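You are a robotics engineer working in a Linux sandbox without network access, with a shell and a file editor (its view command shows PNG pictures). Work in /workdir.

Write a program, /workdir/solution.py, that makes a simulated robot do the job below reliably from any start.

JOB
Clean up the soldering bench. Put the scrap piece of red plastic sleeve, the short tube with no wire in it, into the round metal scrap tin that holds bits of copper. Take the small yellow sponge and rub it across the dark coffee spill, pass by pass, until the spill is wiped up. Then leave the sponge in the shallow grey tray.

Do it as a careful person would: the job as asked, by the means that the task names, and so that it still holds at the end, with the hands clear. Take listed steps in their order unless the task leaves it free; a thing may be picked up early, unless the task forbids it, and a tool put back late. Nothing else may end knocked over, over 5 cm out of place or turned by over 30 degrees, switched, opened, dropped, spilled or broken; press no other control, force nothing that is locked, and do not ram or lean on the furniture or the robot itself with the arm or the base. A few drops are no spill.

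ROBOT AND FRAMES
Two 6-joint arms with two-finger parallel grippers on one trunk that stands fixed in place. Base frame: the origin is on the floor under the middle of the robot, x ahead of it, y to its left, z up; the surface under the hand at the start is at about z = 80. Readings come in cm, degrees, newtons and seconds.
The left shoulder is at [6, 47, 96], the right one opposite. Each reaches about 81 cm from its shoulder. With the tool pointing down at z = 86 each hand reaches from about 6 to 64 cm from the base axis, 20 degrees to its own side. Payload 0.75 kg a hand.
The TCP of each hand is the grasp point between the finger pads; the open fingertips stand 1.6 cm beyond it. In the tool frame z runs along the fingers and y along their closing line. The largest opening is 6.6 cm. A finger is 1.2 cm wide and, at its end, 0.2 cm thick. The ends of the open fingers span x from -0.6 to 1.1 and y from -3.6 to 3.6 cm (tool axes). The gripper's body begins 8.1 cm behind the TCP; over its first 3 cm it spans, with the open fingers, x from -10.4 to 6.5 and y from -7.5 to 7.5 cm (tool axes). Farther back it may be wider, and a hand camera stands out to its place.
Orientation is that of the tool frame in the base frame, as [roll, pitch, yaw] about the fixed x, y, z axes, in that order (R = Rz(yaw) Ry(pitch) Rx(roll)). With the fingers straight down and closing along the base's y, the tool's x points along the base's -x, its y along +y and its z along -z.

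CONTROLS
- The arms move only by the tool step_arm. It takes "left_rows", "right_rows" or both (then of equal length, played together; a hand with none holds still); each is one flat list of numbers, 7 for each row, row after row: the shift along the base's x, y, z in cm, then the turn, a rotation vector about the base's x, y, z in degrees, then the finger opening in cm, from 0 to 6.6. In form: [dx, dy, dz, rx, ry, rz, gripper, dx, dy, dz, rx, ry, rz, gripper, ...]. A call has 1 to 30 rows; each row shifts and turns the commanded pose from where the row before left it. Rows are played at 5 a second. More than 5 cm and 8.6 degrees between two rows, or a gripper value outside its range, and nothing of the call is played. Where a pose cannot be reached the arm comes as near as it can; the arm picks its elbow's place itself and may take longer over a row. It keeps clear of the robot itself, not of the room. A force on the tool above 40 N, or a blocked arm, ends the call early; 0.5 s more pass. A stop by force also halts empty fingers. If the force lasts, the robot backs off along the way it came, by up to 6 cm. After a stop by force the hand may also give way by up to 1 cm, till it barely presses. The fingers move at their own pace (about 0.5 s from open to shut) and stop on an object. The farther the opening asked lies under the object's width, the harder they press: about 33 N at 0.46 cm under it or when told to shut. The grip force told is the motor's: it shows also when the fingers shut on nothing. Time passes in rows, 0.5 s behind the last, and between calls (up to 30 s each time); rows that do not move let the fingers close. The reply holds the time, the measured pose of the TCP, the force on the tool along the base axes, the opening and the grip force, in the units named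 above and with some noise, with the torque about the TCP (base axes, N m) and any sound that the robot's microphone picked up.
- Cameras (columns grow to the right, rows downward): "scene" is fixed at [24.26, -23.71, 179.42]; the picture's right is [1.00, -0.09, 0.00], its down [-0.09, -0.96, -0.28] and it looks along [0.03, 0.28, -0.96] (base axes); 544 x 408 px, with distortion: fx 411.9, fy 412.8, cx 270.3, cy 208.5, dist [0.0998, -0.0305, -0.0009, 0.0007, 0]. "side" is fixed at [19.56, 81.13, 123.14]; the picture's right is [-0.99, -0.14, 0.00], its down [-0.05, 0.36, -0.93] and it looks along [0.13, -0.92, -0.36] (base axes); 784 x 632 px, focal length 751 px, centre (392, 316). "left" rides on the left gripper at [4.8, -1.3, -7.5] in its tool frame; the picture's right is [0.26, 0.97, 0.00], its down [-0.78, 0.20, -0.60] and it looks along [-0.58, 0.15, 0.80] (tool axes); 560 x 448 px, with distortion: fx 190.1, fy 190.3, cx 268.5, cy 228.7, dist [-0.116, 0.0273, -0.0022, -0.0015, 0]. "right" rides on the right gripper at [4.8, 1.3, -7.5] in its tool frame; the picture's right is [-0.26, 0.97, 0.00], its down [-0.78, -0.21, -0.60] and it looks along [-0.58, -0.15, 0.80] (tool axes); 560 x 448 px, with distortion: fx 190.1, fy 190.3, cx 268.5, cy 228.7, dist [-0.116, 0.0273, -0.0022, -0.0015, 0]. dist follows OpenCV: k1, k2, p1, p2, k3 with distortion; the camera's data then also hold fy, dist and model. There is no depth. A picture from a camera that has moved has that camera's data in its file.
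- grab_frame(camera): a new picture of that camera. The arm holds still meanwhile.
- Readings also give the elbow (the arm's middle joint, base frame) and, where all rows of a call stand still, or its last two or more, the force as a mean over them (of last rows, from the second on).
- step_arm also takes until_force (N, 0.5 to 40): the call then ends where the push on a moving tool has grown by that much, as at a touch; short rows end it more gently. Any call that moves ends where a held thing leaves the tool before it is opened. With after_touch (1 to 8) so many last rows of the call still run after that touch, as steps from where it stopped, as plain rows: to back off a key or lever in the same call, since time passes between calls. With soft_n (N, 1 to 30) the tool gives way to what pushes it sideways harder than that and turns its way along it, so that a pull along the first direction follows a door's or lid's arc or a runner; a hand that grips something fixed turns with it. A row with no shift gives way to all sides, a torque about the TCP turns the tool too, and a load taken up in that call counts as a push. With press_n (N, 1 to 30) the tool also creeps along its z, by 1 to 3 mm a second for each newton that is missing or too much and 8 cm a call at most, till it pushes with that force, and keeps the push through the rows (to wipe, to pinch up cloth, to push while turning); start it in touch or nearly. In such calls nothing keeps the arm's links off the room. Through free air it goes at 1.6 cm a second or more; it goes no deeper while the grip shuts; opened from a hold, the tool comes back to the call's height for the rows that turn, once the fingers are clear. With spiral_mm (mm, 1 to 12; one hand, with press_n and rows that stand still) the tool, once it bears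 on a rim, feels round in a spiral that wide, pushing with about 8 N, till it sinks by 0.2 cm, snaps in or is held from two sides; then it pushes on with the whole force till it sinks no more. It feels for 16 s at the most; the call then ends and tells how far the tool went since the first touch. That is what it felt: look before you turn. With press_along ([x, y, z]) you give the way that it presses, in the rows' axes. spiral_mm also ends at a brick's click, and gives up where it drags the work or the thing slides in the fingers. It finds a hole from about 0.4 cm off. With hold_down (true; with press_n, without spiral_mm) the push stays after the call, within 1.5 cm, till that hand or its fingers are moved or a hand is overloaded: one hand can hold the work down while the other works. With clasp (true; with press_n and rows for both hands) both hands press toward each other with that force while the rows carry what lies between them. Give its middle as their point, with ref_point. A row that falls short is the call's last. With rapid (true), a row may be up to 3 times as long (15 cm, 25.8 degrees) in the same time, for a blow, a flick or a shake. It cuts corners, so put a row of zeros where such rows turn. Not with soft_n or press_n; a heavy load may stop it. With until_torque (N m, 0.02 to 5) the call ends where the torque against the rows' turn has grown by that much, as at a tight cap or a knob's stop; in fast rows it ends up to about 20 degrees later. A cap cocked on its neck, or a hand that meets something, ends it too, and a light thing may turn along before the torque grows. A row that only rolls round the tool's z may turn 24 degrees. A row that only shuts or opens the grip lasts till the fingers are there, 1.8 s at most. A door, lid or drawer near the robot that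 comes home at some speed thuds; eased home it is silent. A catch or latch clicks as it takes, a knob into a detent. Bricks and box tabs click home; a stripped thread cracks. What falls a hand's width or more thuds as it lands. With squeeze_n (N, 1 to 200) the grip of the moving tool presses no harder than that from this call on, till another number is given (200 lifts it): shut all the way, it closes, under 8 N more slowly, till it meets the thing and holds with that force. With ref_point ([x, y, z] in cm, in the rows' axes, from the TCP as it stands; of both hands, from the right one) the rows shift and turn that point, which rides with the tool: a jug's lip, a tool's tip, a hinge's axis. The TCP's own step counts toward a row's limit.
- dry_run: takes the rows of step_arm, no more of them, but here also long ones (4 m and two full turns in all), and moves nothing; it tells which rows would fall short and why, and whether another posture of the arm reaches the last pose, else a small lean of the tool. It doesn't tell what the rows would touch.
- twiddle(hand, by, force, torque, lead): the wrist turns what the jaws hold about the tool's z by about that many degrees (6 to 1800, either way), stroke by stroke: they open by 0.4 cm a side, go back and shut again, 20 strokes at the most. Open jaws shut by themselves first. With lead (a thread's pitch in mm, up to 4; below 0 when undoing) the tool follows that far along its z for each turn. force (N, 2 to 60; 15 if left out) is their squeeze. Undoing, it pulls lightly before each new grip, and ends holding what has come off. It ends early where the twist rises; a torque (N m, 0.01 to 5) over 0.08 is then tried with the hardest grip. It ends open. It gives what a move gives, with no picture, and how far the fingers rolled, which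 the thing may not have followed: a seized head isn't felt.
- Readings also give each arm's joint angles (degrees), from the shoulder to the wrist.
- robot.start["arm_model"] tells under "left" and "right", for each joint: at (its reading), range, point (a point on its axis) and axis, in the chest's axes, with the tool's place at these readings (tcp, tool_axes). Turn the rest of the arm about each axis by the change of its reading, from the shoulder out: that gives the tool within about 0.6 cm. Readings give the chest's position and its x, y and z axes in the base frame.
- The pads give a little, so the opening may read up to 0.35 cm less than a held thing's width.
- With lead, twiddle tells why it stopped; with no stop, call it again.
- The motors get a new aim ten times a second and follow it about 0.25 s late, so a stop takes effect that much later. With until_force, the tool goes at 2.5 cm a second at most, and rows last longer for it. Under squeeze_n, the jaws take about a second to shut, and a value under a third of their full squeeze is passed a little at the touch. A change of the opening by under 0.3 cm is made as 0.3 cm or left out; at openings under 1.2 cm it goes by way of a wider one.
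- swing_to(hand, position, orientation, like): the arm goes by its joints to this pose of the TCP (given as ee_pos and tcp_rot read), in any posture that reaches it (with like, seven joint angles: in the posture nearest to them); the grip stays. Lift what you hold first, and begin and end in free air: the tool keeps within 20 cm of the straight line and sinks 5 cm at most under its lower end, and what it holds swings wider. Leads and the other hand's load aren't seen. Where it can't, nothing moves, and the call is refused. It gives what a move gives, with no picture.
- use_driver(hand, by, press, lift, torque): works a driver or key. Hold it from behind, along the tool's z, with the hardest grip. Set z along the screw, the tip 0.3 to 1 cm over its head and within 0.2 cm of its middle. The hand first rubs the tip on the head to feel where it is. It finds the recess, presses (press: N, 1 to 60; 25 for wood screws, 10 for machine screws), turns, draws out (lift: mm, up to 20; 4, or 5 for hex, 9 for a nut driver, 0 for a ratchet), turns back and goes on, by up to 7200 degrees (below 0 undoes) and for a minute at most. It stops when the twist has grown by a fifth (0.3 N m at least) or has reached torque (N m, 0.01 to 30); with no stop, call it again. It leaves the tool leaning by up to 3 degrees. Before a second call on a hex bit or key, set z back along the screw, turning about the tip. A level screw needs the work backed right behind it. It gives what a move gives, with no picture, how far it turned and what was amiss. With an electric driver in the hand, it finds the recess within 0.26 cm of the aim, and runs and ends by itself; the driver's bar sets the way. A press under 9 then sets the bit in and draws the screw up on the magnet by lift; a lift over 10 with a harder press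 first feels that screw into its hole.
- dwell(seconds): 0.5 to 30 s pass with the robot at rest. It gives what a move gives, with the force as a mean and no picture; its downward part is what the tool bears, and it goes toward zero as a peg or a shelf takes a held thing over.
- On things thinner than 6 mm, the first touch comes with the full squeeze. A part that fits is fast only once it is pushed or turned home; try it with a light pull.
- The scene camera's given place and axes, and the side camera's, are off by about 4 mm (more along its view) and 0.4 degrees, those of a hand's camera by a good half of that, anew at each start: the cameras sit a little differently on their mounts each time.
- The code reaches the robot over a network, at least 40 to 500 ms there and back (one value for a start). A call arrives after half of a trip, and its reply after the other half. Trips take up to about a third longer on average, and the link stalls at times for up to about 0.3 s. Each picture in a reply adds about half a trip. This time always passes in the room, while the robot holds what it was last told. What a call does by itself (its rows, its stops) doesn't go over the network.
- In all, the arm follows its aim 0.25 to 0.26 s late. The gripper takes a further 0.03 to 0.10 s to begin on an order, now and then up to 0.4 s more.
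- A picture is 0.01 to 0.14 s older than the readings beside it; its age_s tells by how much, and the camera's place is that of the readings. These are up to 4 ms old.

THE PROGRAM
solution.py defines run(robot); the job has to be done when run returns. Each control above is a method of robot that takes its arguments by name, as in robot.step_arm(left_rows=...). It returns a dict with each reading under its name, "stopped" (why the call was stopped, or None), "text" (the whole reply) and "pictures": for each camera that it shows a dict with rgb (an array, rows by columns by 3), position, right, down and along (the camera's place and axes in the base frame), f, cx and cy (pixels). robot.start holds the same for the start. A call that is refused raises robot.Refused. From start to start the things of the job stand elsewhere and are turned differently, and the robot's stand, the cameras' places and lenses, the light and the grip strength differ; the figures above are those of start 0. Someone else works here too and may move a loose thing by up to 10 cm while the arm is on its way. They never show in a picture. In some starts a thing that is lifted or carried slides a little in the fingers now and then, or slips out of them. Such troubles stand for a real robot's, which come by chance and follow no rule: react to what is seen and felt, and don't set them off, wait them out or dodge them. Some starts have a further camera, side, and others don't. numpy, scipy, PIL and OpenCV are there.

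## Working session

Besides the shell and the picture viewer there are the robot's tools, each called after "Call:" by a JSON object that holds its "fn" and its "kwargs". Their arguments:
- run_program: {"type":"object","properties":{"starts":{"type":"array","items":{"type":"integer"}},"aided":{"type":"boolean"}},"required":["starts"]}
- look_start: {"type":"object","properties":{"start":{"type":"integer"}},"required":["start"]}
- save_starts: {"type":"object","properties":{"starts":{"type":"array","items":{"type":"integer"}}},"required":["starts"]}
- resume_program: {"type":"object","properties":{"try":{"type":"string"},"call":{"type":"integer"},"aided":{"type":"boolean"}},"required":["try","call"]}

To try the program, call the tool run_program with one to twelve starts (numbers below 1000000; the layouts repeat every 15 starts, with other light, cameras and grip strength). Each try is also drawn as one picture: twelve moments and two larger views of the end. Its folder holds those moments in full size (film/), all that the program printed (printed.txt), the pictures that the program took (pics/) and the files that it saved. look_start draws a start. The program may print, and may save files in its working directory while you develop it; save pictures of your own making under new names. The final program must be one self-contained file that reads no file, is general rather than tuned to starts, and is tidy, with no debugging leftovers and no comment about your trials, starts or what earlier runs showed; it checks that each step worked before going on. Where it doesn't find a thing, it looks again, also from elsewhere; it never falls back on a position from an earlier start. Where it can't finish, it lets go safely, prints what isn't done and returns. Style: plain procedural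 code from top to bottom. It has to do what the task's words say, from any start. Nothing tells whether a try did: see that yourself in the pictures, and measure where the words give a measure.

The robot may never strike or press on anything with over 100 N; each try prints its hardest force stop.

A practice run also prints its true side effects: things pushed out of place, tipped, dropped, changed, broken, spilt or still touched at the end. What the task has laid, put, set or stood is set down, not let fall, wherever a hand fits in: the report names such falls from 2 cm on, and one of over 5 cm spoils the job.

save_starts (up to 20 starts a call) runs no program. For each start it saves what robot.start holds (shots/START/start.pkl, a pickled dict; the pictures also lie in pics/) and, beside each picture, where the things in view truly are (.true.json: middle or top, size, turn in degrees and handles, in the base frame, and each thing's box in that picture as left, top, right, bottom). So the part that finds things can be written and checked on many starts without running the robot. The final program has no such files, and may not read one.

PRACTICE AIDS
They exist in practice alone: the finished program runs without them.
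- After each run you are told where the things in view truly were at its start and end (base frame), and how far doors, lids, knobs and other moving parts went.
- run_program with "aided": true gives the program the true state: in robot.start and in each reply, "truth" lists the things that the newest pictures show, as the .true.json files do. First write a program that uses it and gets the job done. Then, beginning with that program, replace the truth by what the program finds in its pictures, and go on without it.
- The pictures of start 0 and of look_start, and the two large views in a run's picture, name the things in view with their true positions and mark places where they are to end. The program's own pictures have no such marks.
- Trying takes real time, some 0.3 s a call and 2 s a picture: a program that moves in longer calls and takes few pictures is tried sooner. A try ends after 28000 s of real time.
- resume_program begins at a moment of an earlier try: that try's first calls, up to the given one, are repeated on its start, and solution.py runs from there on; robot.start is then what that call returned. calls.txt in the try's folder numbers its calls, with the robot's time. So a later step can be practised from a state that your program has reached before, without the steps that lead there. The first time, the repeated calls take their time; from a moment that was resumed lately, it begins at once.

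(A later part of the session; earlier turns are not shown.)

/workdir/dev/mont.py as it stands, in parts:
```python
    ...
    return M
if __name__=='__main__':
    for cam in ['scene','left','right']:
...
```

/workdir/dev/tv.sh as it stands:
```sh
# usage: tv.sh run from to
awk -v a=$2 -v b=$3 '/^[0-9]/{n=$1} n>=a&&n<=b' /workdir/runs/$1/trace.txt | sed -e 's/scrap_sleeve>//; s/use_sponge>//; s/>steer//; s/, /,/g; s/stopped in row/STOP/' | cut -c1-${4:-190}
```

```bash
cd /workdir; cat dev/p2_see.py
```

```text
# ---------------------------------------------------------------- seeing

def unit(angle):
    return np.array([np.cos(np.radians(angle)), np.sin(np.radians(angle))])


def wrap(angle, period):
    return (angle + period / 2) % period - period / 2


def around(centre, half):
    return (centre[0] - half, centre[0] + half), (centre[1] - half, centre[1] + half)


def top_view(picture, area, z, cell=0.1):
    """Redraw a picture as the level z looks from above, and sort its cells by colour."""
    x, y = np.meshgrid(np.arange(*area[0], cell), np.arange(*area[1], cell), indexing="ij")
    rays = np.stack([x, y, np.full_like(x, z)], -1) - picture["position"]
    depth = rays @ picture["along"]
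    a = rays @ picture["right"] / np.maximum(depth, 0.1)
    b = rays @ picture["down"] / np.maximum(depth, 0.1)
    k1, k2, p1, p2, k3 = picture.get("dist", np.zeros(5))
    r2 = a * a + b * b
    gain = 1 + r2 * (k1 + r2 * (k2 + r2 * k3))
    u = picture["cx"] + picture["f"] * (a * gain + 2 * p1 * a * b + p2 * (r2 + 2 * a * a))
    v = picture["cy"] + picture.get("fy", picture["f"]) * (b * gain + p1 * (r2 + 2 * b * b) + 2 * p2 * a * b)
    rows, columns = picture["rgb"].shape[:2]
    steep = np.hypot(rays[..., 0], rays[..., 1]) < -1.3 * rays[..., 2]
    seen = steep & (depth > 0.1) & (r2 < 4) & (u >= 0) & (u <= columns - 1) & (v >= 0) & (v <= rows - 1)
    clear = seen & (rays @ picture.get("behind_fingers", picture["along"]) > 0)
    smooth = cv2.GaussianBlur(picture["rgb"].astype(np.float32), (0, 0), 0.6)
    rgb = cv2.remap(smooth, np.where(seen, u, -9).astype(np.float32),
                    np.where(seen, v, -9).astype(np.float32), cv2.INTER_LINEAR)
    hue, saturation, value = cv2.split(cv2.cvtColor(rgb, cv2.COLOR_RGB2HSV))
    bench = seen & (hue > 95) & (hue < 178) & (saturation > 0.15) & (value > 12)
    light = float(np.median(value[bench])) if bench.any() else 90.0
    return {
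        "xy": np.stack([x, y], -1), "cell": cell, "rgb": rgb, "clear": clear, "bench": bench,
        "red": ((hue < 11) | (hue > 345)) & (saturation > 0.5) & (value > 0.3 * light),
        "copper": (hue > 11) & (hue < 28) & (saturation > 0.4) & (value > 0.3 * light),
        "yellow": (hue > 36) & (hue < 68) & (saturation > 0.33) & (value > light),
        "grey": (saturation < 0.22) & (value > 0.55 * light),
        "dark": seen & (value < 0.55 * light),
        "brown": (hue > 5) & (hue < 85) & (saturation > 0.15) & (value < 1.3 * light),
    }


def morph(view, mask, operation, width):
    size = 2 * int(round(width / view["cell"] / 2)) + 1
    disc = cv2.getStructuringElement(cv2.MORPH_ELLIPSE, (size, size))
    return cv2.morphologyEx(mask.astype(np.uint8), operation, disc) > 0


def blobs(view, mask, least_area):
    """The patches of a mask, each with the rectangle that has the same spread."""
    count, labels, stats, _ = cv2.connectedComponentsWithStats(mask.astype(np.uint8))
    found = []
    for label in range(1, count):
        area = stats[label, cv2.CC_STAT_AREA] * view["cell"] ** 2
        if area < least_area:
            continue
        patch = labels == label
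        points = view["xy"][patch]
        spread, axes = np.linalg.eigh(np.cov(points.T))
        width, length = np.sqrt(12 * np.abs(spread))
        border = morph(view, patch, cv2.MORPH_DILATE, 1.8) & ~morph(view, patch, cv2.MORPH_DILATE, 0.8)
        found.append({"centre": points.mean(0), "angle": np.degrees(np.arctan2(axes[1, 1], axes[0, 1])),
                      "length": length, "width": width, "area": area, "patch": patch, "points": points,
                      "free": view["bench"][border].mean() if border.any() else 0.0})
    return found


def outline_scores(view, distance):
    """For every cell, the share of an outline round it that has bench outside and none inside."""
    band = np.where(np.abs(distance) < 0.5, np.clip(distance / 0.1, -1, 1), 0).astype(np.float32)
    band = np.where(band > 0, band / band[band > 0].sum(), -band / band[band < 0].sum())
    image = np.where(view["clear"], view["bench"], 0.5).astype(np.float32)
    return cv2.filter2D(image, -1, band, borderType=cv2.BORDER_REPLICATE)


def kernel_grid(view, half):
    steps = np.arange(-round(half / view["cell"]), round(half / view["cell"]) + 1) * view["cell"]
    return np.stack(np.meshgrid(steps, steps, indexing="ij"), -1)


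def share_within(view, mask, inside):
    return cv2.filter2D(mask.astype(np.float32), -1, (inside / inside.sum()).astype(np.float32))


def find_sleeve(picture, area):
    """The short thick red tube; the red leads are longer and half as thick."""
    view = top_view(picture, area, BENCH_Z + SLEEVE_WIDTH / 2)
    tubes = [b for b in blobs(view, morph(view, view["red"], cv2.MORPH_OPEN, 0.4), 4.0)
             if 4.6 < b["length"] < 8.0 and 1.05 < b["width"] < 2.4]
    return min(tubes, key=lambda b: abs(b["length"] - SLEEVE_LENGTH) - b["free"], default=None)


def find_sponge(picture, area):
    view = top_view(picture, area, BENCH_Z + 0.75 * SPONGE_HEIGHT)
    pads = [b for b in blobs(view, morph(view, view["yellow"], cv2.MORPH_OPEN, 1.4), 9.0)
            if 4.5 < b["length"] < 8.5 and b["width"] < 7.0 and b["area"] > 0.88 * b["length"] * b["width"]]
    sponge = min(pads, key=lambda b: abs(b["area"] - SPONGE_LENGTH * SPONGE_WIDTH), default=None)
    if sponge:
        _, (first, second), angle = cv2.minAreaRect(sponge["points"].astype(np.float32))
        sponge["angle"] = angle if first > second else angle + 90
    return sponge


def find_tin(picture, area):
    """The round rim that has copper inside it."""
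    view = top_view(picture, area, TIN_RIM_Z)
    radius = np.linalg.norm(kernel_grid(view, TIN_RADIUS + 1.2), axis=-1)
    inside = radius < TIN_RADIUS - 0.5
    likely = (share_within(view, view["copper"] | view["red"], inside) > 0.008) \
        & (share_within(view, view["bench"] | view["yellow"], inside) < 0.15)
    scores = np.max([outline_scores(view, radius - r) for r in TIN_RADIUS + np.arange(-0.4, 0.45, 0.1)], 0)
    best = np.unravel_index(np.argmax(scores * likely), scores.shape)
    if not likely[best] or scores[best] < 0.3:
        return None
    centre = view["xy"][best]
    red = view["red"] & (np.linalg.norm(view["xy"] - centre, axis=-1) < TIN_RADIUS)
    return {"centre": centre, "score": scores[best], "red_area": red.sum() * view["cell"] ** 2}


def find_tray(picture, area):
    """The grey rectangle of the tray's size."""
    view = top_view(picture, area, TRAY_RIM_Z, cell=0.2)
    grid = kernel_grid(view, 0.5 * np.hypot(TRAY_LENGTH, TRAY_WIDTH) + 1.5)
    tray = {"score": 0.25}
    for angle in range(0, 180, 3):
        distance = np.maximum(np.abs(grid @ unit(angle)) - TRAY_LENGTH / 2,
                              np.abs(grid @ unit(angle + 90)) - TRAY_WIDTH / 2)
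        likely = (share_within(view, view["grey"], distance < -0.5) > 0.3) \
            & (share_within(view, view["bench"], distance < -0.5) < 0.08)
        scores = likely * np.max([outline_scores(view, distance - extra) for extra in (-0.3, 0.0, 0.3)], 0)
        best = np.unravel_index(np.argmax(scores), scores.shape)
        if scores[best] > tray["score"]:
            tray = {"centre": view["xy"][best], "angle": angle, "score": scores[best]}
    return tray if "centre" in tray else None


def find_spill(picture, area):
    """The largest dark brown patch that lies in the open on the bench."""
    view = top_view(picture, area, BENCH_Z)
    wet = morph(view, (view["dark"] & ~view["bench"]) | view["brown"], cv2.MORPH_OPEN, 0.4)
    wet = morph(view, morph(view, wet, cv2.MORPH_CLOSE, 0.8), cv2.MORPH_OPEN, 1.2)
    stains = [b for b in blobs(view, wet, 8.0)
              if b["length"] < 18 and b["free"] > 0.7 and view["brown"][b["patch"]].mean() > 0.5
              and view["dark"][b["patch"]].mean() > 0.3 and view["copper"][b["patch"]].mean() < 0.1]
    return max(stains, key=lambda b: b["area"], default=None)


def spill_remains(picture, spill):
    """The points round a spill that are browner or darker than the bench, or None if it is hidden."""
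    view = top_view(picture, around(spill["centre"], spill["length"] / 2 + 6), BENCH_Z)
    was_wet = np.zeros_like(view["bench"])
    cells = np.round((spill["points"] - view["xy"][0, 0]) / view["cell"]).astype(int)
    was_wet[tuple(np.clip(cells, 0, np.array(was_wet.shape) - 1).T)] = True
    visible = view["clear"] & ~morph(view, view["yellow"], cv2.MORPH_DILATE, 2.0)
    visible = morph(view, visible, cv2.MORPH_ERODE, 0.6)
    if visible[was_wet].mean() < 0.95:
        return None
    logs = np.log(cv2.GaussianBlur(view["rgb"], (0, 0), 1.5) + 2)
    tint = logs[..., 0] - logs[..., 2]
    place = (view["xy"] - spill["centre"]) / 10
    trend = np.dstack([np.ones_like(tint), place, place ** 2, place.prod(-1)])
    bench = visible & view["bench"]
    tint = tint - trend @ np.linalg.lstsq(trend[bench], tint[bench], rcond=None)[0]
    shade = logs[..., 1] - trend @ np.linalg.lstsq(trend[bench], logs[bench, 1], rcond=None)[0]
    stained = visible & morph(view, was_wet, cv2.MORPH_DILATE, 4.0) & ((tint > 0.07) | (shade < -0.3))
    return view["xy"][morph(view, stained, cv2.MORPH_OPEN, 0.2)]
```

```bash
cd /workdir; ls runs; ls runs/009_start11; bash dev/tv.sh 009_start11 88 275 170 | grep -v truth | awk 'NR<=400' | cut -c1-170 | grep -v "park>" | head -170
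```

```text
002_start0
003_start0
004_start0
005_start0
006_start0
009_start11
calls.txt
film
film.png
log.pkl
pics
printed.txt
solution.py
trace.txt
88 t92 take_sponge>rise l d [0.15,-0.05,2.65] tip [57.57,23.5,88.44] [-179.4,14.7,101.4] F [-1.0,0.5,-8.0] o 2.49 g 2.3  
89 PIC 13 left
     held_offset -0.8934318809681403
90 t93 wipe_spill>carry>travel>rise l d [-0.02,0.01,3.95] tip [57.74,23.54,92.26] [179.7,15.0,101.3] F [-0.3,-0.4,-8.2] o 2.49 g 2.5  
91 t96 wipe_spill>carry>travel l d [-19.68,-14.52,-0.26] tip [38.67,9.18,93.27] [177.4,14.2,129.6] F [12.0,-15.0,-0.5] o 2.49 g 2.7  
92 t97 wipe_spill>carry>travel l d [-0.39,-0.02,-1.27] tip [37.95,9.13,92.02] [179.5,14.7,130.2] F [12.2,-16.3,0.4] o 2.49 g 2.3  
93 PIC 14 left
     held_offset -0.9253305031337855
     find_spill None
     wipe_yaw -49.611852735337436
94 t99 wipe_spill>rub>carry>travel l d [-1.67,-5.8,-5.52] tip [36.36,3.68,87.93] [-179.9,16.4,130.7] F [-9.3,14.0,1.0] o 2.49 g 2.6  
95 t100 wipe_spill>rub>carry>travel l d [-0.06,-0.39,-1.41] tip [36.29,3.27,86.52] [180.0,15.4,130.4] F [-8.6,14.1,0.1] o 2.49 g 3.1  
96 t101 wipe_spill>rub>lower l d [0.0,0.03,-2.95] tip [36.43,2.91,84.01] [-179.9,15.9,130.3] F [2.4,-3.5,5.5] o 2.49 g 2.9  
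97 t102 wipe_spill>rub>lower l d [-0.1,0.27,-1.44] tip [36.27,3.18,82.46] [-180.0,15.0,130.2] F [-0.3,1.0,5.7] o 2.49 g 2.5  
98 t103 wipe_spill>rub>lower l d [0.01,0.09,-0.86] tip [36.26,3.25,81.59] [180.0,15.0,130.5] F [2.3,-4.2,6.2] o 2.49 g 2.3  
99 t104 wipe_spill>rub>feel_down l d [0.0,0.0,-0.2] tip [36.27,3.26,81.49] [180.0,15.1,130.5] F [1.0,-3.8,6.5] o 2.52 g 2.9  
100 t104 wipe_spill>rub>feel_down l d [0.0,0.0,-0.2] tip [36.27,3.26,81.39] [180.0,15.1,130.5] F [1.9,-3.0,6.3] o 2.52 g 2.5  
101 t105 wipe_spill>rub>feel_down l d [0.0,0.0,-0.2] tip [36.29,3.24,81.25] [-180.0,15.2,130.5] F [2.5,-3.4,6.1] o 2.52 g 2.5  
102 t106 wipe_spill>rub>feel_down l d [0.0,0.0,-0.2] tip [36.31,3.22,81.08] [-179.9,15.2,130.6] F [1.7,-2.2,7.1] o 2.52 g 3.3  
103 t107 wipe_spill>rub>feel_down l d [0.0,0.0,-0.2] tip [36.3,3.21,80.92] [-179.9,15.3,130.6] F [1.3,-2.3,7.9] o 2.52 g 3.2  
104 t107 wipe_spill>rub>feel_down l d [0.0,0.0,-0.2] tip [36.31,3.18,80.85] [-179.9,15.4,130.6] F [2.4,-3.7,8.5] o 2.52 g 3.6  
105 t108 wipe_spill>rub>feel_down l d [0.0,0.0,-0.2] tip [36.36,3.15,80.75] [-179.9,15.6,130.6] F [2.6,-2.0,10.0] o 2.55 g 3.7  
106 t109 wipe_spill>rub>feel_down l d [0.0,0.0,-0.2] tip [36.37,3.11,80.66] [-179.9,15.7,130.6] F [-0.1,0.8,10.6] o 2.55 g 4.0  
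107 t110 wipe_spill>rub>feel_down l d [0.0,0.0,-0.2] tip [36.42,3.06,80.62] [-179.9,15.9,130.6] F [1.2,-2.7,11.8] o 2.55 g 4.5  
108 t110 wipe_spill>rub>feel_down l d [0.0,0.0,-0.2] tip [36.42,3.01,80.57] [-179.8,16.0,130.6] F [-2.2,1.6,14.2] o 2.55 g 4.2  
109 t111 wipe_spill>rub>feel_down l d [0.0,0.0,0.8] tip [36.38,3.07,80.56] [-179.9,15.8,130.6] F [-0.9,1.1,7.3] o 2.58 g 4.8  
     feel_down 80.57199065663502
110 t114 wipe_spill>rub l d [8.35,7.1,0.1] tip [44.12,9.9,80.57] [-179.6,15.3,130.6] F [-9.5,4.6,5.0] o 2.55 g 3.9  
111 t117 wipe_spill>rub l d [-8.35,-7.1,0.1] tip [36.85,3.79,80.54] [179.7,15.2,130.8] F [-4.3,11.9,5.0] o 2.55 g 4.4  
112 t120 wipe_spill>rub l d [8.35,7.1,0.1] tip [44.37,10.28,80.63] [-179.8,14.9,130.7] F [-14.1,10.5,3.4] o 2.52 g 3.0  
113 t122 wipe_spill>rub l d [-8.35,-7.1,0.1] tip [36.81,3.82,80.54] [179.7,15.0,130.8] F [-1.1,7.0,3.7] o 2.55 g 3.3  
114 t124 wipe_spill>rub l d [-1.36,1.59,0.1] tip [35.36,4.86,80.47] [179.8,14.9,130.8] F [12.6,-16.0,2.0] o 2.52 g 3.0  
115 t126 wipe_spill>rub l d [8.35,7.1,0.1] tip [42.78,11.93,80.47] [-179.7,14.5,130.7] F [-9.9,6.2,0.0] o 2.52 g 3.1  
116 t129 wipe_spill>rub l d [-8.35,-7.1,0.1] tip [35.2,5.49,80.48] [179.8,14.5,130.8] F [-2.9,7.7,-0.2] o 2.52 g 3.9  
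117 t132 wipe_spill>rub l d [8.35,7.1,0.1] tip [42.71,11.9,80.62] [-179.8,14.4,130.7] F [-9.8,6.9,0.1] o 2.52 g 2.6  
118 t135 wipe_spill>rub l d [-8.35,-7.1,0.1] tip [35.15,5.6,80.59] [179.8,14.2,130.8] F [-1.7,7.5,0.1] o 2.52 g 3.1  
119 t136 wipe_spill>rub l d [-1.36,1.59,0.1] tip [33.64,6.76,80.45] [179.8,13.9,130.7] F [11.2,-14.2,-0.4] o 2.52 g 3.1  
120 t139 wipe_spill>rub l d [8.35,7.1,0.1] tip [41.43,13.74,80.65] [-179.7,13.9,130.7] F [-7.5,4.9,-1.9] o 2.52 g 2.8  
121 t142 wipe_spill>rub l d [-8.35,-7.1,0.1] tip [33.64,7.01,80.79] [179.9,14.0,130.7] F [-4.5,9.1,-1.9] o 2.52 g 2.7  
122 t144 wipe_spill>rub l d [8.35,7.1,-0.02] tip [41.49,13.85,80.8] [-179.7,13.9,130.8] F [-8.1,6.1,-2.1] o 2.52 g 3.6  
123 t147 wipe_spill>rub l d [-8.35,-7.1,-0.02] tip [33.45,7.01,80.76] [179.9,14.0,130.7] F [-4.2,8.4,-1.6] o 2.52 g 3.3  
124 t149 wipe_spill>carry>travel>rise l d [-0.0,0.0,11.64] tip [33.5,6.77,91.22] [179.6,12.5,131.0] F [0.4,0.7,-9.2] o 2.49 g 2.9  
125 t150 wipe_spill>carry>travel>rise l d [-0.04,0.2,1.17] tip [33.43,6.7,92.43] [-180.0,13.6,130.5] F [-0.5,-1.4,-9.4] o 2.49 g 3.1  
126 t151 wipe_spill>carry>travel l d [4.78,2.43,-0.44] tip [38.08,9.3,92.95] [-179.8,15.4,130.4] F [-6.8,6.6,-3.4] o 2.49 g 2.6  
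127 PIC 15 left
     held_offset -0.8798464955374263
     spill_remains None
     wipe_yaw -49.611852735337436
128 t153 wipe_spill>rub>carry>travel l d [-1.83,-5.96,-6.44] tip [36.45,3.53,87.42] [-179.8,16.3,130.3] F [-8.9,14.1,1.2] o 2.49 g 2.6  
129 t154 wipe_spill>rub>lower l d [-0.12,-0.15,-3.48] tip [36.59,2.99,84.16] [-179.9,16.1,130.2] F [1.2,-0.8,5.5] o 2.49 g 3.2  
130 t155 wipe_spill>rub>lower l d [-0.23,0.23,-1.53] tip [36.33,3.2,82.67] [-179.9,15.6,130.2] F [2.5,-2.5,5.1] o 2.49 g 2.9  
131 t156 wipe_spill>rub>lower l d [-0.05,0.09,-1.06] tip [36.23,3.32,81.56] [-180.0,15.1,130.7] F [2.2,-1.8,6.8] o 2.52 g 2.3  
132 t157 wipe_spill>rub>feel_down l d [0.0,0.0,-0.2] tip [36.2,3.33,81.48] [-179.9,15.2,130.7] F [2.7,-3.4,6.7] o 2.52 g 2.6  
133 t158 wipe_spill>rub>feel_down l d [0.0,0.0,-0.2] tip [36.22,3.32,81.38] [-179.9,15.2,130.7] F [2.8,-3.4,6.9] o 2.52 g 3.0  
134 t158 wipe_spill>rub>feel_down l d [0.0,0.0,-0.2] tip [36.2,3.31,81.23] [-179.9,15.3,130.7] F [2.5,-2.6,5.4] o 2.52 g 2.9  
135 t159 wipe_spill>rub>feel_down l d [0.0,0.0,-0.2] tip [36.22,3.29,81.04] [-179.9,15.3,130.7] F [2.5,-1.8,7.4] o 2.52 g 3.2  
136 t160 wipe_spill>rub>feel_down l d [0.0,0.0,-0.2] tip [36.22,3.27,80.88] [-179.9,15.3,130.7] F [1.0,-1.5,8.2] o 2.52 g 3.5  
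137 t161 wipe_spill>rub>feel_down l d [0.0,0.0,-0.2] tip [36.24,3.22,80.74] [-179.9,15.4,130.7] F [1.4,-1.7,8.3] o 2.52 g 3.6  
138 t162 wipe_spill>rub>feel_down l d [0.0,0.0,-0.2] tip [36.26,3.2,80.68] [-179.9,15.6,130.7] F [2.9,-2.6,8.8] o 2.52 g 3.5  
139 t162 wipe_spill>rub>feel_down l d [0.0,0.0,-0.2] tip [36.29,3.16,80.6] [-179.9,15.7,130.6] F [0.8,-0.5,9.9] o 2.55 g 3.9  
140 t163 wipe_spill>rub>feel_down l d [0.0,0.0,-0.2] tip [36.31,3.13,80.56] [-179.9,15.9,130.6] F [1.2,-1.2,11.3] o 2.55 g 4.5  
141 t164 wipe_spill>rub>feel_down l d [0.0,0.0,0.8] tip [36.26,3.22,80.52] [-179.9,15.6,130.7] F [-1.1,2.7,3.6] o 2.55 g 4.5  
     feel_down 80.56121624842591
142 t167 wipe_spill>rub l d [8.35,7.1,0.1] tip [44.1,10.29,80.6] [-179.9,15.0,130.6] F [-14.3,10.9,2.8] o 2.52 g 3.6  
143 t169 wipe_spill>rub l d [-8.35,-7.1,0.1] tip [36.33,3.75,80.55] [179.7,15.0,130.7] F [-6.5,14.5,3.3] o 2.52 g 3.3  
144 t172 wipe_spill>rub l d [8.35,7.1,0.1] tip [43.84,10.5,80.46] [-179.8,14.4,130.6] F [-9.6,7.5,0.2] o 2.52 g 3.1  
145 t175 wipe_spill>rub l d [-8.35,-7.1,0.1] tip [36.21,3.75,80.68] [179.8,14.6,130.6] F [-7.2,13.2,1.0] o 2.52 g 3.3  
146 t176 wipe_spill>rub l d [-1.36,1.59,0.08] tip [35.14,4.87,80.48] [179.9,14.9,130.9] F [12.2,-16.1,1.6] o 2.52 g 3.4  
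147 t179 wipe_spill>rub l d [8.35,7.1,0.1] tip [42.76,12.17,80.52] [-179.9,14.4,130.6] F [-9.5,6.5,-0.2] o 2.52 g 2.7  
148 t182 wipe_spill>rub l d [-8.35,-7.1,0.1] tip [35.09,5.58,80.53] [179.6,14.5,130.7] F [-2.6,7.3,0.7] o 2.52 g 3.6  
149 t184 wipe_spill>rub l d [8.35,7.1,0.1] tip [42.77,12.1,80.68] [-179.9,14.5,130.6] F [-10.8,8.8,-0.1] o 2.52 g 3.0  
150 t187 wipe_spill>rub l d [-8.35,-7.1,0.08] tip [34.85,5.55,80.61] [179.7,14.2,130.7] F [-1.5,8.0,-1.2] o 2.52 g 3.2  
151 t188 wipe_spill>rub l d [-1.36,1.59,0.1] tip [33.44,6.76,80.48] [179.6,13.8,130.6] F [9.8,-14.0,-2.5] o 2.52 g 2.6  
152 t191 wipe_spill>rub l d [8.35,7.1,0.1] tip [41.03,13.97,80.53] [-179.7,13.6,130.6] F [-2.7,1.1,-5.1] o 2.52 g 2.9  
153 t194 wipe_spill>rub l d [-8.35,-7.1,0.1] tip [33.2,7.05,80.77] [179.7,13.8,130.6] F [-3.5,6.9,-3.9] o 2.52 g 2.9  
154 t197 wipe_spill>rub l d [8.35,7.1,-0.0] tip [41.16,13.83,80.8] [-179.8,13.7,130.7] F [-6.9,4.6,-3.9] o 2.52 g 3.3  
155 t200 wipe_spill>rub l d [-8.35,-7.1,-0.03] tip [33.36,7.19,80.79] [179.7,13.8,130.6] F [3.5,-2.5,-1.6] o 2.52 g 3.0  
156 t202 wipe_spill>carry>travel>rise l d [0.0,0.0,11.61] tip [33.28,6.68,91.15] [179.5,12.6,130.9] F [-0.3,-1.0,-8.7] o 2.49 g 2.9  
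157 t202 wipe_spill>carry>travel>rise l d [0.05,0.38,1.24] tip [33.29,6.81,92.69] [179.5,13.7,130.4] F [7.8,-12.5,-1.6] o 2.49 g 2.3  
158 t204 wipe_spill>carry>travel l d [4.94,2.33,-0.69] tip [37.95,9.29,93.3] [-179.5,15.6,130.4] F [-7.9,8.6,-3.5] o 2.49 g 2.5  
159 t204 wipe_spill>carry>travel l d [0.29,-0.21,-1.29] tip [38.35,8.99,92.82] [-179.7,16.3,130.2] F [-4.6,5.0,2.8] o 2.49 g 2.5  
160 PIC 16 left
     held_offset -1.001497739866104
     spill_remains None
     wipe_yaw -49.611852735337436
161 t206 wipe_spill>rub>carry>travel l d [-2.01,-5.77,-6.31] tip [36.62,3.86,86.05] [179.5,14.5,130.5] F [-8.7,13.0,0.9] o 2.49 g 2.1  
162 t207 wipe_spill>rub>lower l d [-0.2,-0.41,-2.67] tip [36.57,2.97,83.88] [179.7,15.3,130.6] F [2.5,-2.7,6.4] o 2.49 g 2.4  
163 t208 wipe_spill>rub>lower l d [-0.16,0.2,-1.36] tip [36.22,3.02,82.55] [-179.9,15.4,130.1] F [2.3,-3.0,6.4] o 2.49 g 2.5  
164 t209 wipe_spill>rub>lower l d [0.08,0.16,-0.94] tip [36.16,3.18,81.5] [180.0,14.8,130.3] F [-0.3,0.0,6.3] o 2.52 g 2.5  
165 t210 wipe_spill>rub>feel_down l d [0.0,0.0,-0.2] tip [36.2,3.2,81.23] [-180.0,14.7,130.3] F [-2.1,2.6,4.5] o 2.52 g 3.2  
166 t211 wipe_spill>rub>feel_down l d [0.0,0.0,-0.2] tip [36.25,3.18,81.11] [-179.9,14.8,130.4] F [-3.0,1.2,7.8] o 2.52 g 2.6  
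167 t211 wipe_spill>rub>feel_down l d [0.0,0.0,-0.2] tip [36.27,3.16,80.95] [-179.9,14.8,130.4] F [-4.4,5.4,7.0] o 2.52 g 3.5  
168 t212 wipe_spill>rub>feel_down l d [0.0,0.0,-0.2] tip [36.34,3.07,80.86] [-179.9,15.2,130.4] F [1.0,-3.4,8.3] o 2.52 g 3.9  
169 t213 wipe_spill>rub>feel_down l d [0.0,0.0,-0.2] tip [36.37,3.08,80.8] [-179.9,15.3,130.3] F [0.8,-1.4,7.9] o 2.52 g 3.3  
170 t214 wipe_spill>rub>feel_down l d [0.0,0.0,-0.2] tip [36.41,3.05,80.66] [-179.9,15.4,130.3] F [-0.7,-1.2,8.4] o 2.52 g 3.1  
171 t215 wipe_spill>rub>feel_down l d [0.0,0.0,-0.2] tip [36.43,3.02,80.62] [-179.8,15.6,130.3] F [0.9,-3.3,9.9] o 2.55 g 3.2  
172 t215 wipe_spill>rub>feel_down l d [0.0,0.0,-0.2] tip [36.46,2.99,80.55] [-179.8,15.7,130.3] F [0.7,-0.9,11.2] o 2.55 g 3.3  
173 t216 wipe_spill>rub>feel_down l d [0.0,0.0,0.8] tip [36.44,3.07,80.47] [-179.9,15.5,130.3] F [4.6,-6.2,4.4] o 2.55 g 3.1  
     feel_down 80.54970258979374
174 t219 wipe_spill>rub l d [8.35,7.1,0.1] tip [44.31,10.16,80.4] [-179.6,14.9,130.3] F [-11.2,6.9,2.6] o 2.52 g 3.6  
175 t222 wipe_spill>rub l d [-8.35,-7.1,0.1] tip [36.56,3.69,80.51] [179.9,14.7,130.4] F [-6.7,12.1,2.0] o 2.52 g 3.2  
176 t224 wipe_spill>rub l d [8.35,7.1,0.1] tip [44.41,10.31,80.66] [-179.7,14.7,130.3] F [-12.2,9.5,1.6] o 2.52 g 2.8  
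177 t227 wipe_spill>rub l d [-8.35,-7.1,0.09] tip [36.57,3.66,80.59] [179.9,14.6,130.4] F [-4.3,9.4,0.5] o 2.52 g 3.3  
178 t228 wipe_spill>rub l d [-1.36,1.59,0.1] tip [35.31,4.81,80.44] [180.0,14.7,130.6] F [12.0,-15.1,1.1] o 2.52 g 3.0  
179 t231 wipe_spill>rub l d [8.35,7.1,0.1] tip [42.94,12.03,80.47] [-179.6,14.4,130.4] F [-8.8,6.4,0.4] o 2.52 g 3.1  
180 t234 wipe_spill>rub l d [-8.35,-7.1,0.1] tip [35.13,5.33,80.51] [179.9,14.2,130.4] F [0.7,1.8,-0.7] o 2.52 g 3.6  
181 t237 wipe_spill>rub l d [8.35,7.1,0.1] tip [43.07,12.11,80.74] [-179.7,14.1,130.4] F [-8.7,6.9,-2.3] o 2.52 g 3.7  
182 t239 wipe_spill>rub l d [-8.35,-7.1,0.01] tip [35.09,5.11,80.8] [-180.0,14.3,130.3] F [-5.9,12.7,0.6] o 2.52 g 3.2  
183 t241 wipe_spill>rub l d [-1.36,1.59,-0.05] tip [33.82,6.47,80.49] [-180.0,14.2,130.4] F [10.9,-14.6,0.0] o 2.52 g 3.7  
184 t243 wipe_spill>rub l d [8.35,7.1,0.1] tip [41.58,13.71,80.74] [-179.7,13.9,130.4] F [-8.0,6.0,-1.7] o 2.52 g 3.4  
185 t246 wipe_spill>rub l d [-8.35,-7.1,0.01] tip [33.61,6.94,80.72] [179.9,14.0,130.4] F [-4.3,8.6,-1.6] o 2.52 g 3.3  
186 t249 wipe_spill>rub l d [8.35,7.1,0.03] tip [41.46,13.67,80.63] [-179.7,14.2,130.4] F [-2.5,1.0,-2.4] o 2.52 g 3.0  
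187 t252 wipe_spill>rub l d [-8.35,-7.1,0.1] tip [33.72,6.96,80.76] [-180.0,14.2,130.4] F [-5.7,9.3,-1.3] o 2.52 g 2.9  
188 t254 wipe_spill>carry>travel>rise l d [0.0,0.0,11.64] tip [33.55,6.84,90.93] [179.7,12.6,130.5] F [-0.1,-0.8,-8.7] o 2.49 g 3.3  
189 t255 wipe_spill>carry>travel>rise l d [0.1,0.11,1.46] tip [33.64,6.8,92.48] [-179.9,13.6,130.5] F [-1.6,0.1,-8.7] o 2.49 g 2.6  
190 t256 wipe_spill>carry>travel l d [4.57,2.33,-0.49] tip [37.99,9.18,92.79] [-179.8,15.5,130.4] F [-3.6,3.8,-4.7] o 2.49 g 2.7  
191 PIC 17 left
     held_offset -0.8719052701996457
     spill_remains None
     wipe_yaw -49.611852735337436
192 t257 wipe_spill>rub>carry>travel l d [-1.74,-5.84,-6.28] tip [36.32,3.46,87.69] [179.7,16.4,130.3] F [-8.6,13.4,1.3] o 2.49 g 2.2  
193 t259 wipe_spill>rub>lower l d [-0.03,-0.09,-3.64] tip [36.52,2.91,84.36] [-179.9,16.2,130.3] F [1.4,-3.6,5.7] o 2.49 g 3.0  
194 t260 wipe_spill>rub>lower l d [-0.18,0.3,-1.65] tip [36.35,3.15,82.81] [180.0,15.3,130.2] F [-1.3,1.3,3.5] o 2.49 g 2.7  
195 t261 wipe_spill>rub>lower l d [-0.07,0.14,-1.2] tip [36.26,3.29,81.62] [180.0,15.3,130.4] F [2.9,-2.8,5.8] o 2.49 g 2.7  
196 t262 wipe_spill>rub>feel_down l d [0.0,0.0,-0.2] tip [36.26,3.31,81.43] [-180.0,15.2,130.5] F [-0.4,0.4,5.8] o 2.52 g 2.0  
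197 t262 wipe_spill>rub>feel_down l d [0.0,0.0,-0.2] tip [36.27,3.27,81.26] [-179.9,15.3,130.5] F [2.5,-3.1,7.1] o 2.52 g 3.5  
198 t263 wipe_spill>rub>feel_down l d [0.0,0.0,-0.2] tip [36.28,3.26,81.13] [-179.9,15.4,130.5] F [3.2,-2.3,6.9] o 2.52 g 3.4  
199 t264 wipe_spill>rub>feel_down l d [0.0,0.0,-0.2] tip [36.33,3.23,80.94] [-179.9,15.5,130.5] F [2.0,-3.8,6.9] o 2.52 g 3.4  
200 t265 wipe_spill>rub>feel_down l d [0.0,0.0,-0.2] tip [36.34,3.21,80.81] [-179.9,15.5,130.5] F [1.0,-0.9,7.3] o 2.52 g 3.4  
201 t266 wipe_spill>rub>feel_down l d [0.0,0.0,-0.2] tip [36.34,3.21,80.7] [-179.9,15.6,130.5] F [2.2,-2.5,8.7] o 2.52 g 3.4  
202 t266 wipe_spill>rub>feel_down l d [0.0,0.0,-0.2] tip [36.36,3.18,80.65] [-179.9,15.8,130.5] F [2.2,-2.7,9.3] o 2.55 g 3.6  
203 t267 wipe_spill>rub>feel_down l d [0.0,0.0,-0.2] tip [36.37,3.16,80.59] [-179.9,15.8,130.5] F [0.6,-0.2,9.0] o 2.55 g 3.7  
204 t268 wipe_spill>rub>feel_down l d [0.0,0.0,0.8] tip [36.32,3.22,80.58] [-179.9,15.6,130.5] F [1.1,-3.2,2.4] o 2.55 g 4.6  
     feel_down 80.59045355521944
205 t271 wipe_spill>rub l d [8.35,7.1,0.1] tip [44.12,10.19,80.49] [-179.6,15.0,130.5] F [-10.1,5.9,1.7] o 2.52 g 3.6  
206 t273 wipe_spill>rub l d [-8.35,-7.1,0.1] tip [36.57,4.02,80.47] [179.9,14.9,130.7] F [-1.5,6.0,2.3] o 2.52 g 3.0  
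207 t276 wipe_spill>rub l d [8.35,7.1,0.1] tip [44.23,10.47,80.72] [-179.8,14.9,130.6] F [-12.0,9.7,1.6] o 2.52 g 2.9  
208 t279 wipe_spill>rub l d [-8.35,-7.1,0.07] tip [36.37,3.71,80.69] [179.9,14.8,130.6] F [-3.8,8.4,2.0] o 2.52 g 3.3  
209 t280 wipe_spill>rub l d [-1.36,1.59,0.1] tip [35.17,4.94,80.44] [179.9,14.6,130.8] F [12.0,-14.9,0.7] o 2.52 g 2.8  
210 t283 wipe_spill>rub l d [8.35,7.1,0.1] tip [42.7,12.17,80.56] [-179.7,14.4,130.6] F [-8.3,5.5,-0.8] o 2.52 g 3.4  
211 t286 wipe_spill>rub l d [-8.35,-7.1,0.1] tip [35.02,5.47,80.64] [179.9,14.5,130.6] F [-5.2,10.9,0.8] o 2.52 g 3.1  
212 t288 wipe_spill>rub l d [8.35,7.1,0.1] tip [42.74,12.2,80.65] [-179.7,14.3,130.6] F [-8.9,5.6,-2.0] o 2.52 g 3.1  
213 t291 wipe_spill>rub l d [-8.35,-7.1,0.1] tip [35.03,5.4,80.82] [179.9,14.3,130.6] F [-6.4,9.3,-1.2] o 2.52 g 3.1  
214 t292 wipe_spill>rub l d [-1.36,1.59,-0.03] tip [33.72,6.69,80.55] [179.9,13.9,130.6] F [10.9,-13.8,-1.6] o 2.52 g 3.0  
215 t295 wipe_spill>rub l d [8.35,7.1,0.1] tip [41.28,13.84,80.62] [-179.7,13.9,130.6] F [-5.7,3.3,-3.5] o 2.52 g 2.6  
216 t298 wipe_spill>rub l d [-8.35,-7.1,0.1] tip [33.5,7.28,80.7] [179.8,13.7,130.6] F [-1.6,6.3,-5.1] o 2.52 g 3.4  
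217 t301 wipe_spill>rub l d [8.35,7.1,0.09] tip [41.52,13.99,80.92] [-179.7,14.0,130.7] F [-8.1,5.0,-2.2] o 2.52 g 3.0  
218 t304 wipe_spill>rub l d [-8.35,-7.1,-0.13] tip [33.48,6.98,80.99] [179.9,14.2,130.6] F [-4.3,9.0,-1.8] o 2.52 g 3.0  
     wipe_spill False
219 t305 put_back>carry>travel>rise l d [-0.0,0.0,7.41] tip [33.31,6.99,87.17] [179.7,12.8,130.8] F [0.4,1.2,-7.8] o 2.49 g 2.1  
220 t306 put_back>carry>travel>rise l d [0.1,0.02,1.22] tip [33.25,7.01,88.36] [-180.0,13.3,130.4] F [0.5,-2.0,-8.4] o 2.49 g 2.5  
221 t310 put_back>carry>travel l d [24.26,16.61,-0.37] tip [57.68,22.8,89.88] [-178.8,17.3,101.7] F [-23.5,6.8,-3.0] o 2.49 g 2.3  
222 t311 put_back>carry>travel l d [-0.35,0.63,-1.86] tip [57.49,23.71,87.8] [-179.6,15.2,100.6] F [10.3,-3.0,3.8] o 2.49 g 2.3  
223 t312 put_back>lower l d [-0.11,-0.15,-3.72] tip [57.39,23.65,84.69] [179.4,15.5,100.6] F [4.4,-1.1,6.3] o 2.49 g 2.6  
224 t313 put_back>lower l d [-0.02,-0.12,-1.85] tip [57.26,23.5,82.71] [179.9,14.9,100.8] F [-2.7,1.5,5.5] o 2.49 g 2.6  
225 t314 put_back>lower l d [0.06,0.0,-1.11] tip [57.39,23.44,81.61] [179.8,14.9,100.9] F [3.9,-0.3,5.4] o 2.49 g 1.9  
226 t315 put_back>feel_down l d [0.0,0.0,-0.2] tip [57.38,23.44,81.46] [179.8,15.0,101.0] F [3.4,-0.4,7.1] o 2.52 g 2.1  
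227 t315 put_back>feel_down l d [0.0,0.0,-0.2] tip [57.39,23.44,81.32] [179.8,15.0,101.0] F [4.4,0.2,6.4] o 2.52 g 2.5  
228 t316 put_back>feel_down l d [0.0,0.0,-0.2] tip [57.29,23.45,81.1] [179.8,15.0,101.0] F [5.8,-1.6,6.3] o 2.52 g 3.3  
229 t317 put_back>feel_down l d [0.0,0.0,-0.2] tip [57.3,23.45,81.0] [179.8,15.0,101.0] F [3.0,0.0,6.5] o 2.52 g 3.3  
230 t318 put_back>feel_down l d [0.0,0.0,-0.2] tip [57.3,23.41,80.8] [179.8,15.0,101.0] F [-2.7,1.3,6.6] o 2.52 g 3.6  
231 t319 put_back>feel_down l d [0.0,0.0,-0.2] tip [57.31,23.42,80.62] [179.9,15.0,100.9] F [-8.4,3.2,7.5] o 2.55 g 3.3  
232 t320 put_back>feel_down l d [0.0,0.0,-0.2] tip [57.37,23.38,80.6] [179.7,15.1,100.9] F [-3.4,2.0,7.9] o 2.55 g 3.2  
233 t320 put_back>feel_down l d [0.0,0.0,-0.2] tip [57.43,23.36,80.52] [179.6,15.2,100.9] F [-4.3,1.1,10.1] o 2.55 g 3.9  
234 t321 put_back>feel_down l d [0.0,0.0,0.8] tip [57.3,23.4,80.51] [-180.0,15.1,100.9] F [-9.1,3.1,2.7] o 2.55 g 3.7  
     feel_down 80.5160112356783
235 t322 put_back>let_go>grip l d [0.0,0.0,0.0] tip [57.29,23.48,80.46] [179.9,14.9,100.8] F [-3.1,1.4,1.2] o 5.83 g 0.1  
236 t325 put_back>let_go>rise l d [-0.02,0.01,13.93] tip [57.42,23.34,91.86] [-177.9,14.1,101.4] F [6.0,-2.7,-5.6] o 5.83 g 0.1  
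237 t326 put_back>let_go>rise l d [-0.15,0.11,2.53] tip [57.5,23.49,94.53] [179.7,14.9,100.8] F [4.6,-1.1,-6.2] o 5.83 g 0.0  
240 PIC 18 scene
```

```bash
cd /workdir; cat dev/mont.py; cat > dev/lg.py <<'EOF'
import pickle,sys,cv2,numpy as np
def load(run): return pickle.load(open('/workdir/runs/%s/log.pkl'%run,'rb'))
def sheet(ims,cols,w,out,labels=None):
    t=[]
    for i,im in enumerate(ims):
        im=np.ascontiguousarray(np.clip(im,0,255).astype(np.uint8))
        if im.ndim==2: im=np.dstack([im]*3)
        h=int(w*0.8); s=min(w/im.shape[1],h/im.shape[0])
        r=cv2.resize(im,(int(im.shape[1]*s),int(im.shape[0]*s)),interpolation=cv2.INTER_AREA if s<1 else cv2.INTER_LINEAR)
        c=np.zeros((h,w,3),np.uint8); c[:r.shape[0],:r.shape[1]]=r
        if labels: cv2.putText(c,str(labels[i]),(3,14),0,0.45,(255,255,0),1)
        t.append(c)
    while len(t)%cols: t.append(np.zeros_like(t[0]))
    m=np.vstack([np.hstack(t[i:i+cols]) for i in range(0,len(t),cols)])
    cv2.imwrite(out,m[...,::-1])
if __name__=='__main__':
    L=load(sys.argv[1]); idx=[int(a) for a in sys.argv[4:]]
    sheet([L[i]['pic']['rgb'] for i in idx],int(sys.argv[2]),int(sys.argv[3]),'/workdir/dev/o.png',['%d %s'%(i,L[i]['tag'][:30]) for i in idx])
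EOF
python3 dev/lg.py 009_start11 3 420 14 15 16 17 18 13
```

```text
import pickle,cv2,numpy as np,sys
def load(i): return pickle.load(open(f'/workdir/shots/{i}/start.pkl','rb'))
def mont(ims,cols):
    h=max(i.shape[0] for i in ims); w=max(i.shape[1] for i in ims)
    rows=(len(ims)+cols-1)//cols
    M=np.zeros((rows*h,cols*w,3),np.uint8)
    for k,i in enumerate(ims):
        M[k//cols*h:k//cols*h+i.shape[0],k%cols*w:k%cols*w+i.shape[1]]=i
    return M
if __name__=='__main__':
    for cam in ['scene','left','right']:
        for a,rng in enumerate([range(0,9),range(9,18)]):
            ims=[]
            for i in rng:
                im=load(i)['pictures'][cam]['rgb'][:,:,::-1].copy()
                cv2.putText(im,str(i),(5,25),0,0.8,(0,255,255),2); ims.append(im)
            cv2.imwrite(f'/workdir/viz/m_{cam}_{a}.png',mont(ims,3))
```

View /workdir/dev/o.png

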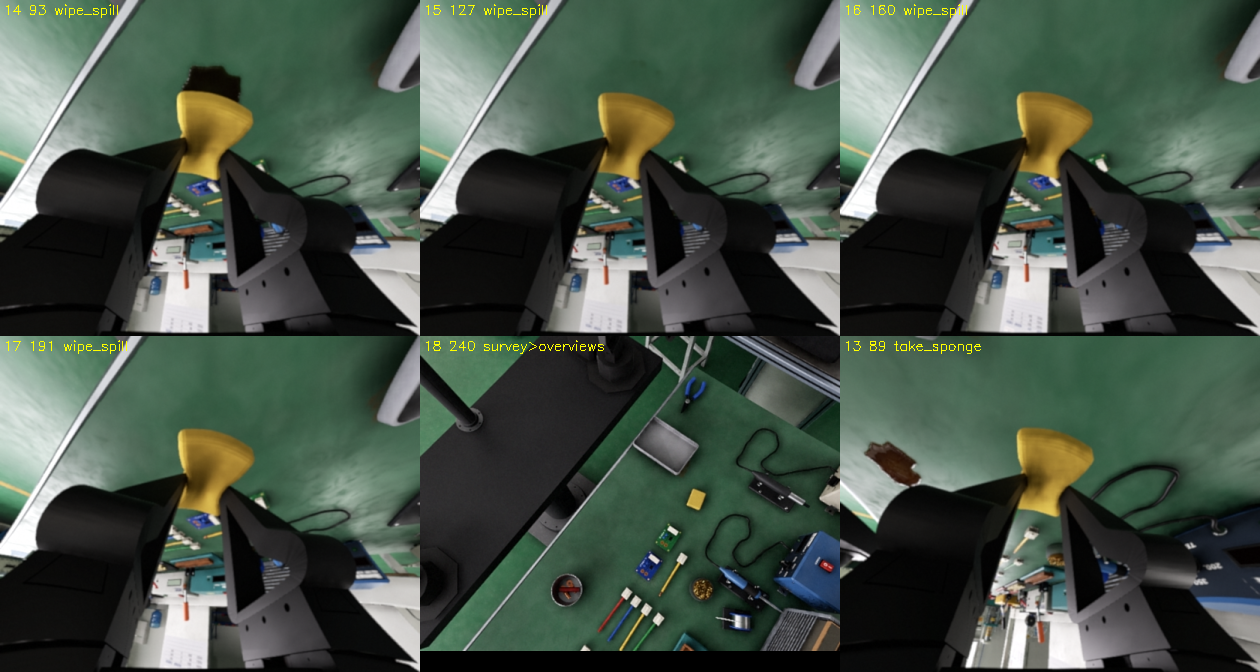

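```bash
cd /workdir; bash dev/tv.sh 009_start11 258 272 230 | grep -v truth; echo ....; bash dev/tv.sh 009_start11 450 457 230 | grep -v truth; echo ...;  bash dev/tv.sh 009_start11 472 480 230 | grep -v truth; grep -c STOP runs/009_start11/printed.txt; grep STOP runs/009_start11/printed.txt | cut -c1-110
```

```text
258 t349 take_sponge>feel_down l d [0.0,0.0,-0.2] tip [57.71,23.52,80.59] [179.8,15.2,101.5] F [5.5,-0.9,6.2] o 6.61 g 0.0  
259 t350 take_sponge>feel_down l d [0.0,0.0,-0.2] tip [57.7,23.5,80.42] [179.8,15.2,101.5] F [4.6,-1.0,5.9] o 6.61 g 0.1  
260 t351 take_sponge>feel_down l d [0.0,0.0,-0.2] tip [57.73,23.5,80.37] [179.7,15.2,101.5] F [4.0,-0.4,9.1] o 6.58 g 0.0  
261 t352 take_sponge>feel_down l d [0.0,0.0,-0.2] tip [57.77,23.49,80.38] [179.6,15.3,101.5] F [-1.7,1.3,10.9] o 6.55 g 0.0  
262 t352 take_sponge>feel_down l d [0.0,0.0,0.8] tip [57.73,23.49,80.4] [179.7,15.2,101.5] F [-9.8,2.6,2.8] o 6.61 g 0.1  
     feel_down 80.37674573940176
263 t353 take_sponge>rise l d [0.0,0.0,2.38] tip [57.07,23.71,80.81] [-178.2,14.1,101.8] F [-5.1,2.3,-6.1] o 6.61 g 0.0  
264 t354 take_sponge>rise l d [0.42,-0.14,1.96] tip [57.53,23.63,82.06] [-179.1,14.3,101.5] F [-1.4,0.2,-8.4] o 6.61 g 0.0  
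265 t355 take_sponge>lower l d [-0.09,-0.05,-1.09] tip [57.66,23.58,81.58] [179.8,14.9,101.6] F [24.6,-8.4,-4.0] o 6.61 g 0.2  
266 t356 take_sponge>lower l d [-0.16,-0.02,-0.61] tip [57.46,23.55,81.07] [179.7,14.9,101.5] F [23.5,-7.3,-3.2] o 6.61 g 0.1  
267 t358 take_sponge>grip l d [0.0,0.0,0.0] tip [57.39,23.35,81.1] [179.6,15.6,101.0] F [14.3,-5.0,1.8] o 2.49 g 2.7 STOP 2 (left hand): the held thing left the tool; the commanded pose is now the measured one 
268 t359 take_sponge>rise l d [0.0,0.0,7.3] tip [56.94,23.53,86.53] [-178.9,14.7,101.3] F [-0.7,0.2,-8.8] o 2.46 g 2.0  
269 t360 take_sponge>rise l d [0.29,-0.11,1.86] tip [57.44,23.33,88.3] [-179.4,15.1,101.0] F [-0.7,0.7,-9.0] o 2.46 g 2.4  
270 PIC 22 left
     held_offset -0.5428088634673687
271 t362 wipe_spill>carry>travel>rise l d [0.0,0.0,4.1] tip [57.72,23.18,92.44] [-179.4,15.2,101.0] F [5.8,-2.0,-6.3] o 2.46 g 2.0  
272 t365 wipe_spill>carry>travel l d [-19.69,-14.17,-0.43] tip [38.86,9.12,93.3] [177.0,14.2,129.7] F [13.9,-14.7,-1.4] o 2.46 g 2.4  
....
450 t628 take_sponge>lower l d [-0.04,-0.06,-0.48] tip [57.5,23.73,81.51] [179.3,15.4,104.0] F [-10.8,3.2,1.4] o 6.61 g 0.1  
451 t629 take_sponge>lower l d [-0.06,-0.0,-0.51] tip [57.46,23.74,81.19] [179.7,15.1,104.0] F [-21.8,7.4,0.7] o 6.61 g 0.2  
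452 t630 take_sponge>lower l d [-0.04,-0.0,-0.19] tip [57.46,23.71,81.18] [179.7,15.2,104.0] F [-3.3,1.3,4.9] o 6.61 g 0.0  
453 t630 take_sponge>lower l d [-0.04,0.01,-0.18] tip [57.37,23.73,80.77] [-179.9,14.9,104.1] F [-21.5,8.3,0.8] o 6.61 g 0.1  
454 t632 take_sponge>grip l d [0.0,0.0,0.0] tip [57.41,23.7,80.73] [179.9,15.0,104.1] F [14.1,-4.5,1.2] o 2.52 g 3.8 STOP 2 (left hand): the held thing left the tool; the commanded pose is now the measured one 
455 t634 take_sponge>rise l d [-0.0,0.0,7.67] tip [57.21,23.78,86.52] [-178.6,14.1,104.3] F [-1.2,-0.1,-9.0] o 2.52 g 3.2  
456 t634 take_sponge>rise l d [0.11,-0.05,1.88] tip [57.57,23.7,88.33] [-179.4,14.4,104.5] F [-0.7,0.9,-9.2] o 2.52 g 3.3  
457 PIC 31 left
     held_offset -0.2787095719694408
...
472 t650 wipe_spill>rub>feel_down l d [0.0,0.0,-0.2] tip [36.26,3.42,80.56] [179.9,15.0,130.3] F [0.5,0.1,7.4] o 2.52 g 3.6  
473 t651 wipe_spill>rub>feel_down l d [0.0,0.0,-0.2] tip [36.29,3.35,80.48] [179.9,15.1,130.3] F [-2.9,3.8,9.3] o 2.52 g 3.5  
474 t652 wipe_spill>rub>feel_down l d [0.0,0.0,-0.2] tip [36.3,3.32,80.47] [179.9,15.2,130.2] F [-1.6,0.3,13.3] o 2.52 g 3.4  
475 t652 wipe_spill>rub>feel_down l d [0.0,0.0,0.8] tip [36.28,3.38,80.47] [179.9,15.0,130.2] F [-7.7,9.6,3.4] o 2.52 g 3.7  
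     feel_down 80.46597596053039
476 t655 wipe_spill>rub l d [8.35,7.1,0.1] tip [44.11,10.3,80.5] [-180.0,14.6,130.4] F [-8.2,5.4,3.7] o 2.67 g 3.1  
477 t658 wipe_spill>rub l d [-8.35,-7.1,0.1] tip [39.75,6.31,80.43] [179.8,14.9,130.4] F [0.4,0.0,0.7] o 2.67 g 3.0 STOP 7 (left hand): the held thing left the tool; the commanded pose is now the measured one 
478 t660 wipe_spill>carry>travel>rise l d [0.0,0.0,11.97] tip [39.76,6.39,90.54] [179.8,13.2,130.7] F [0.0,0.1,-8.5] o 2.64 g 2.9  
479 t661 wipe_spill>carry>travel>rise l d [-0.03,-0.03,1.85] tip [39.89,6.24,92.42] [179.6,14.3,130.2] F [1.3,-1.0,-7.9] o 2.64 g 2.6  
480 t662 wipe_spill>carry>travel l d [-1.66,2.89,-0.42] tip [38.31,8.84,92.81] [-179.7,15.5,130.4] F [12.9,-15.2,0.2] o 2.64 g 2.6  
15
STOP 267 use_sponge>take_sponge>grip stopped in row 2 (left hand): the held thing left the tool; the commanded
STOP 454 use_sponge>take_sponge>grip stopped in row 2 (left hand): the held thing left the tool; the commanded
STOP 477 use_sponge>wipe_spill>rub stopped in row 7 (left hand): the held thing left the tool; the commanded p
STOP 496 use_sponge>wipe_spill>rub stopped in row 4 (left hand): the held thing left the tool; the commanded p
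STOP 515 use_sponge>wipe_spill>rub stopped in row 6 (left hand): the held thing left the tool; the commanded p
STOP 534 use_sponge>wipe_spill>rub stopped in row 4 (left hand): the held thing left the tool; the commanded p
STOP 637 use_sponge>wipe_spill>rub stopped in row 4 (left hand): the held thing left the tool; the commanded p
STOP 657 use_sponge>wipe_spill>rub stopped in row 4 (left hand): the held thing left the tool; the commanded p
STOP 675 use_sponge>wipe_spill>rub stopped in row 4 (left hand): the held thing left the tool; the commanded p
STOP 691 use_sponge>put_back>feel_down stopped in row 1 (left hand): the held thing left the tool; the command
STOP 910 use_sponge>take_sponge>grip stopped in row 2 (left hand): the held thing left the tool; the commanded
STOP 934 use_sponge>wipe_spill>rub stopped in row 8 (left hand): the held thing left the tool; the commanded p
STOP 954 use_sponge>wipe_spill>rub stopped in row 4 (left hand): the held thing left the tool; the commanded p
STOP 973 use_sponge>wipe_spill>rub stopped in row 4 (left hand): the held thing left the tool; the commanded p
STOP 992 use_sponge>wipe_spill>rub stopped in row 6 (left hand): the held thing left the tool; the commanded p
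```

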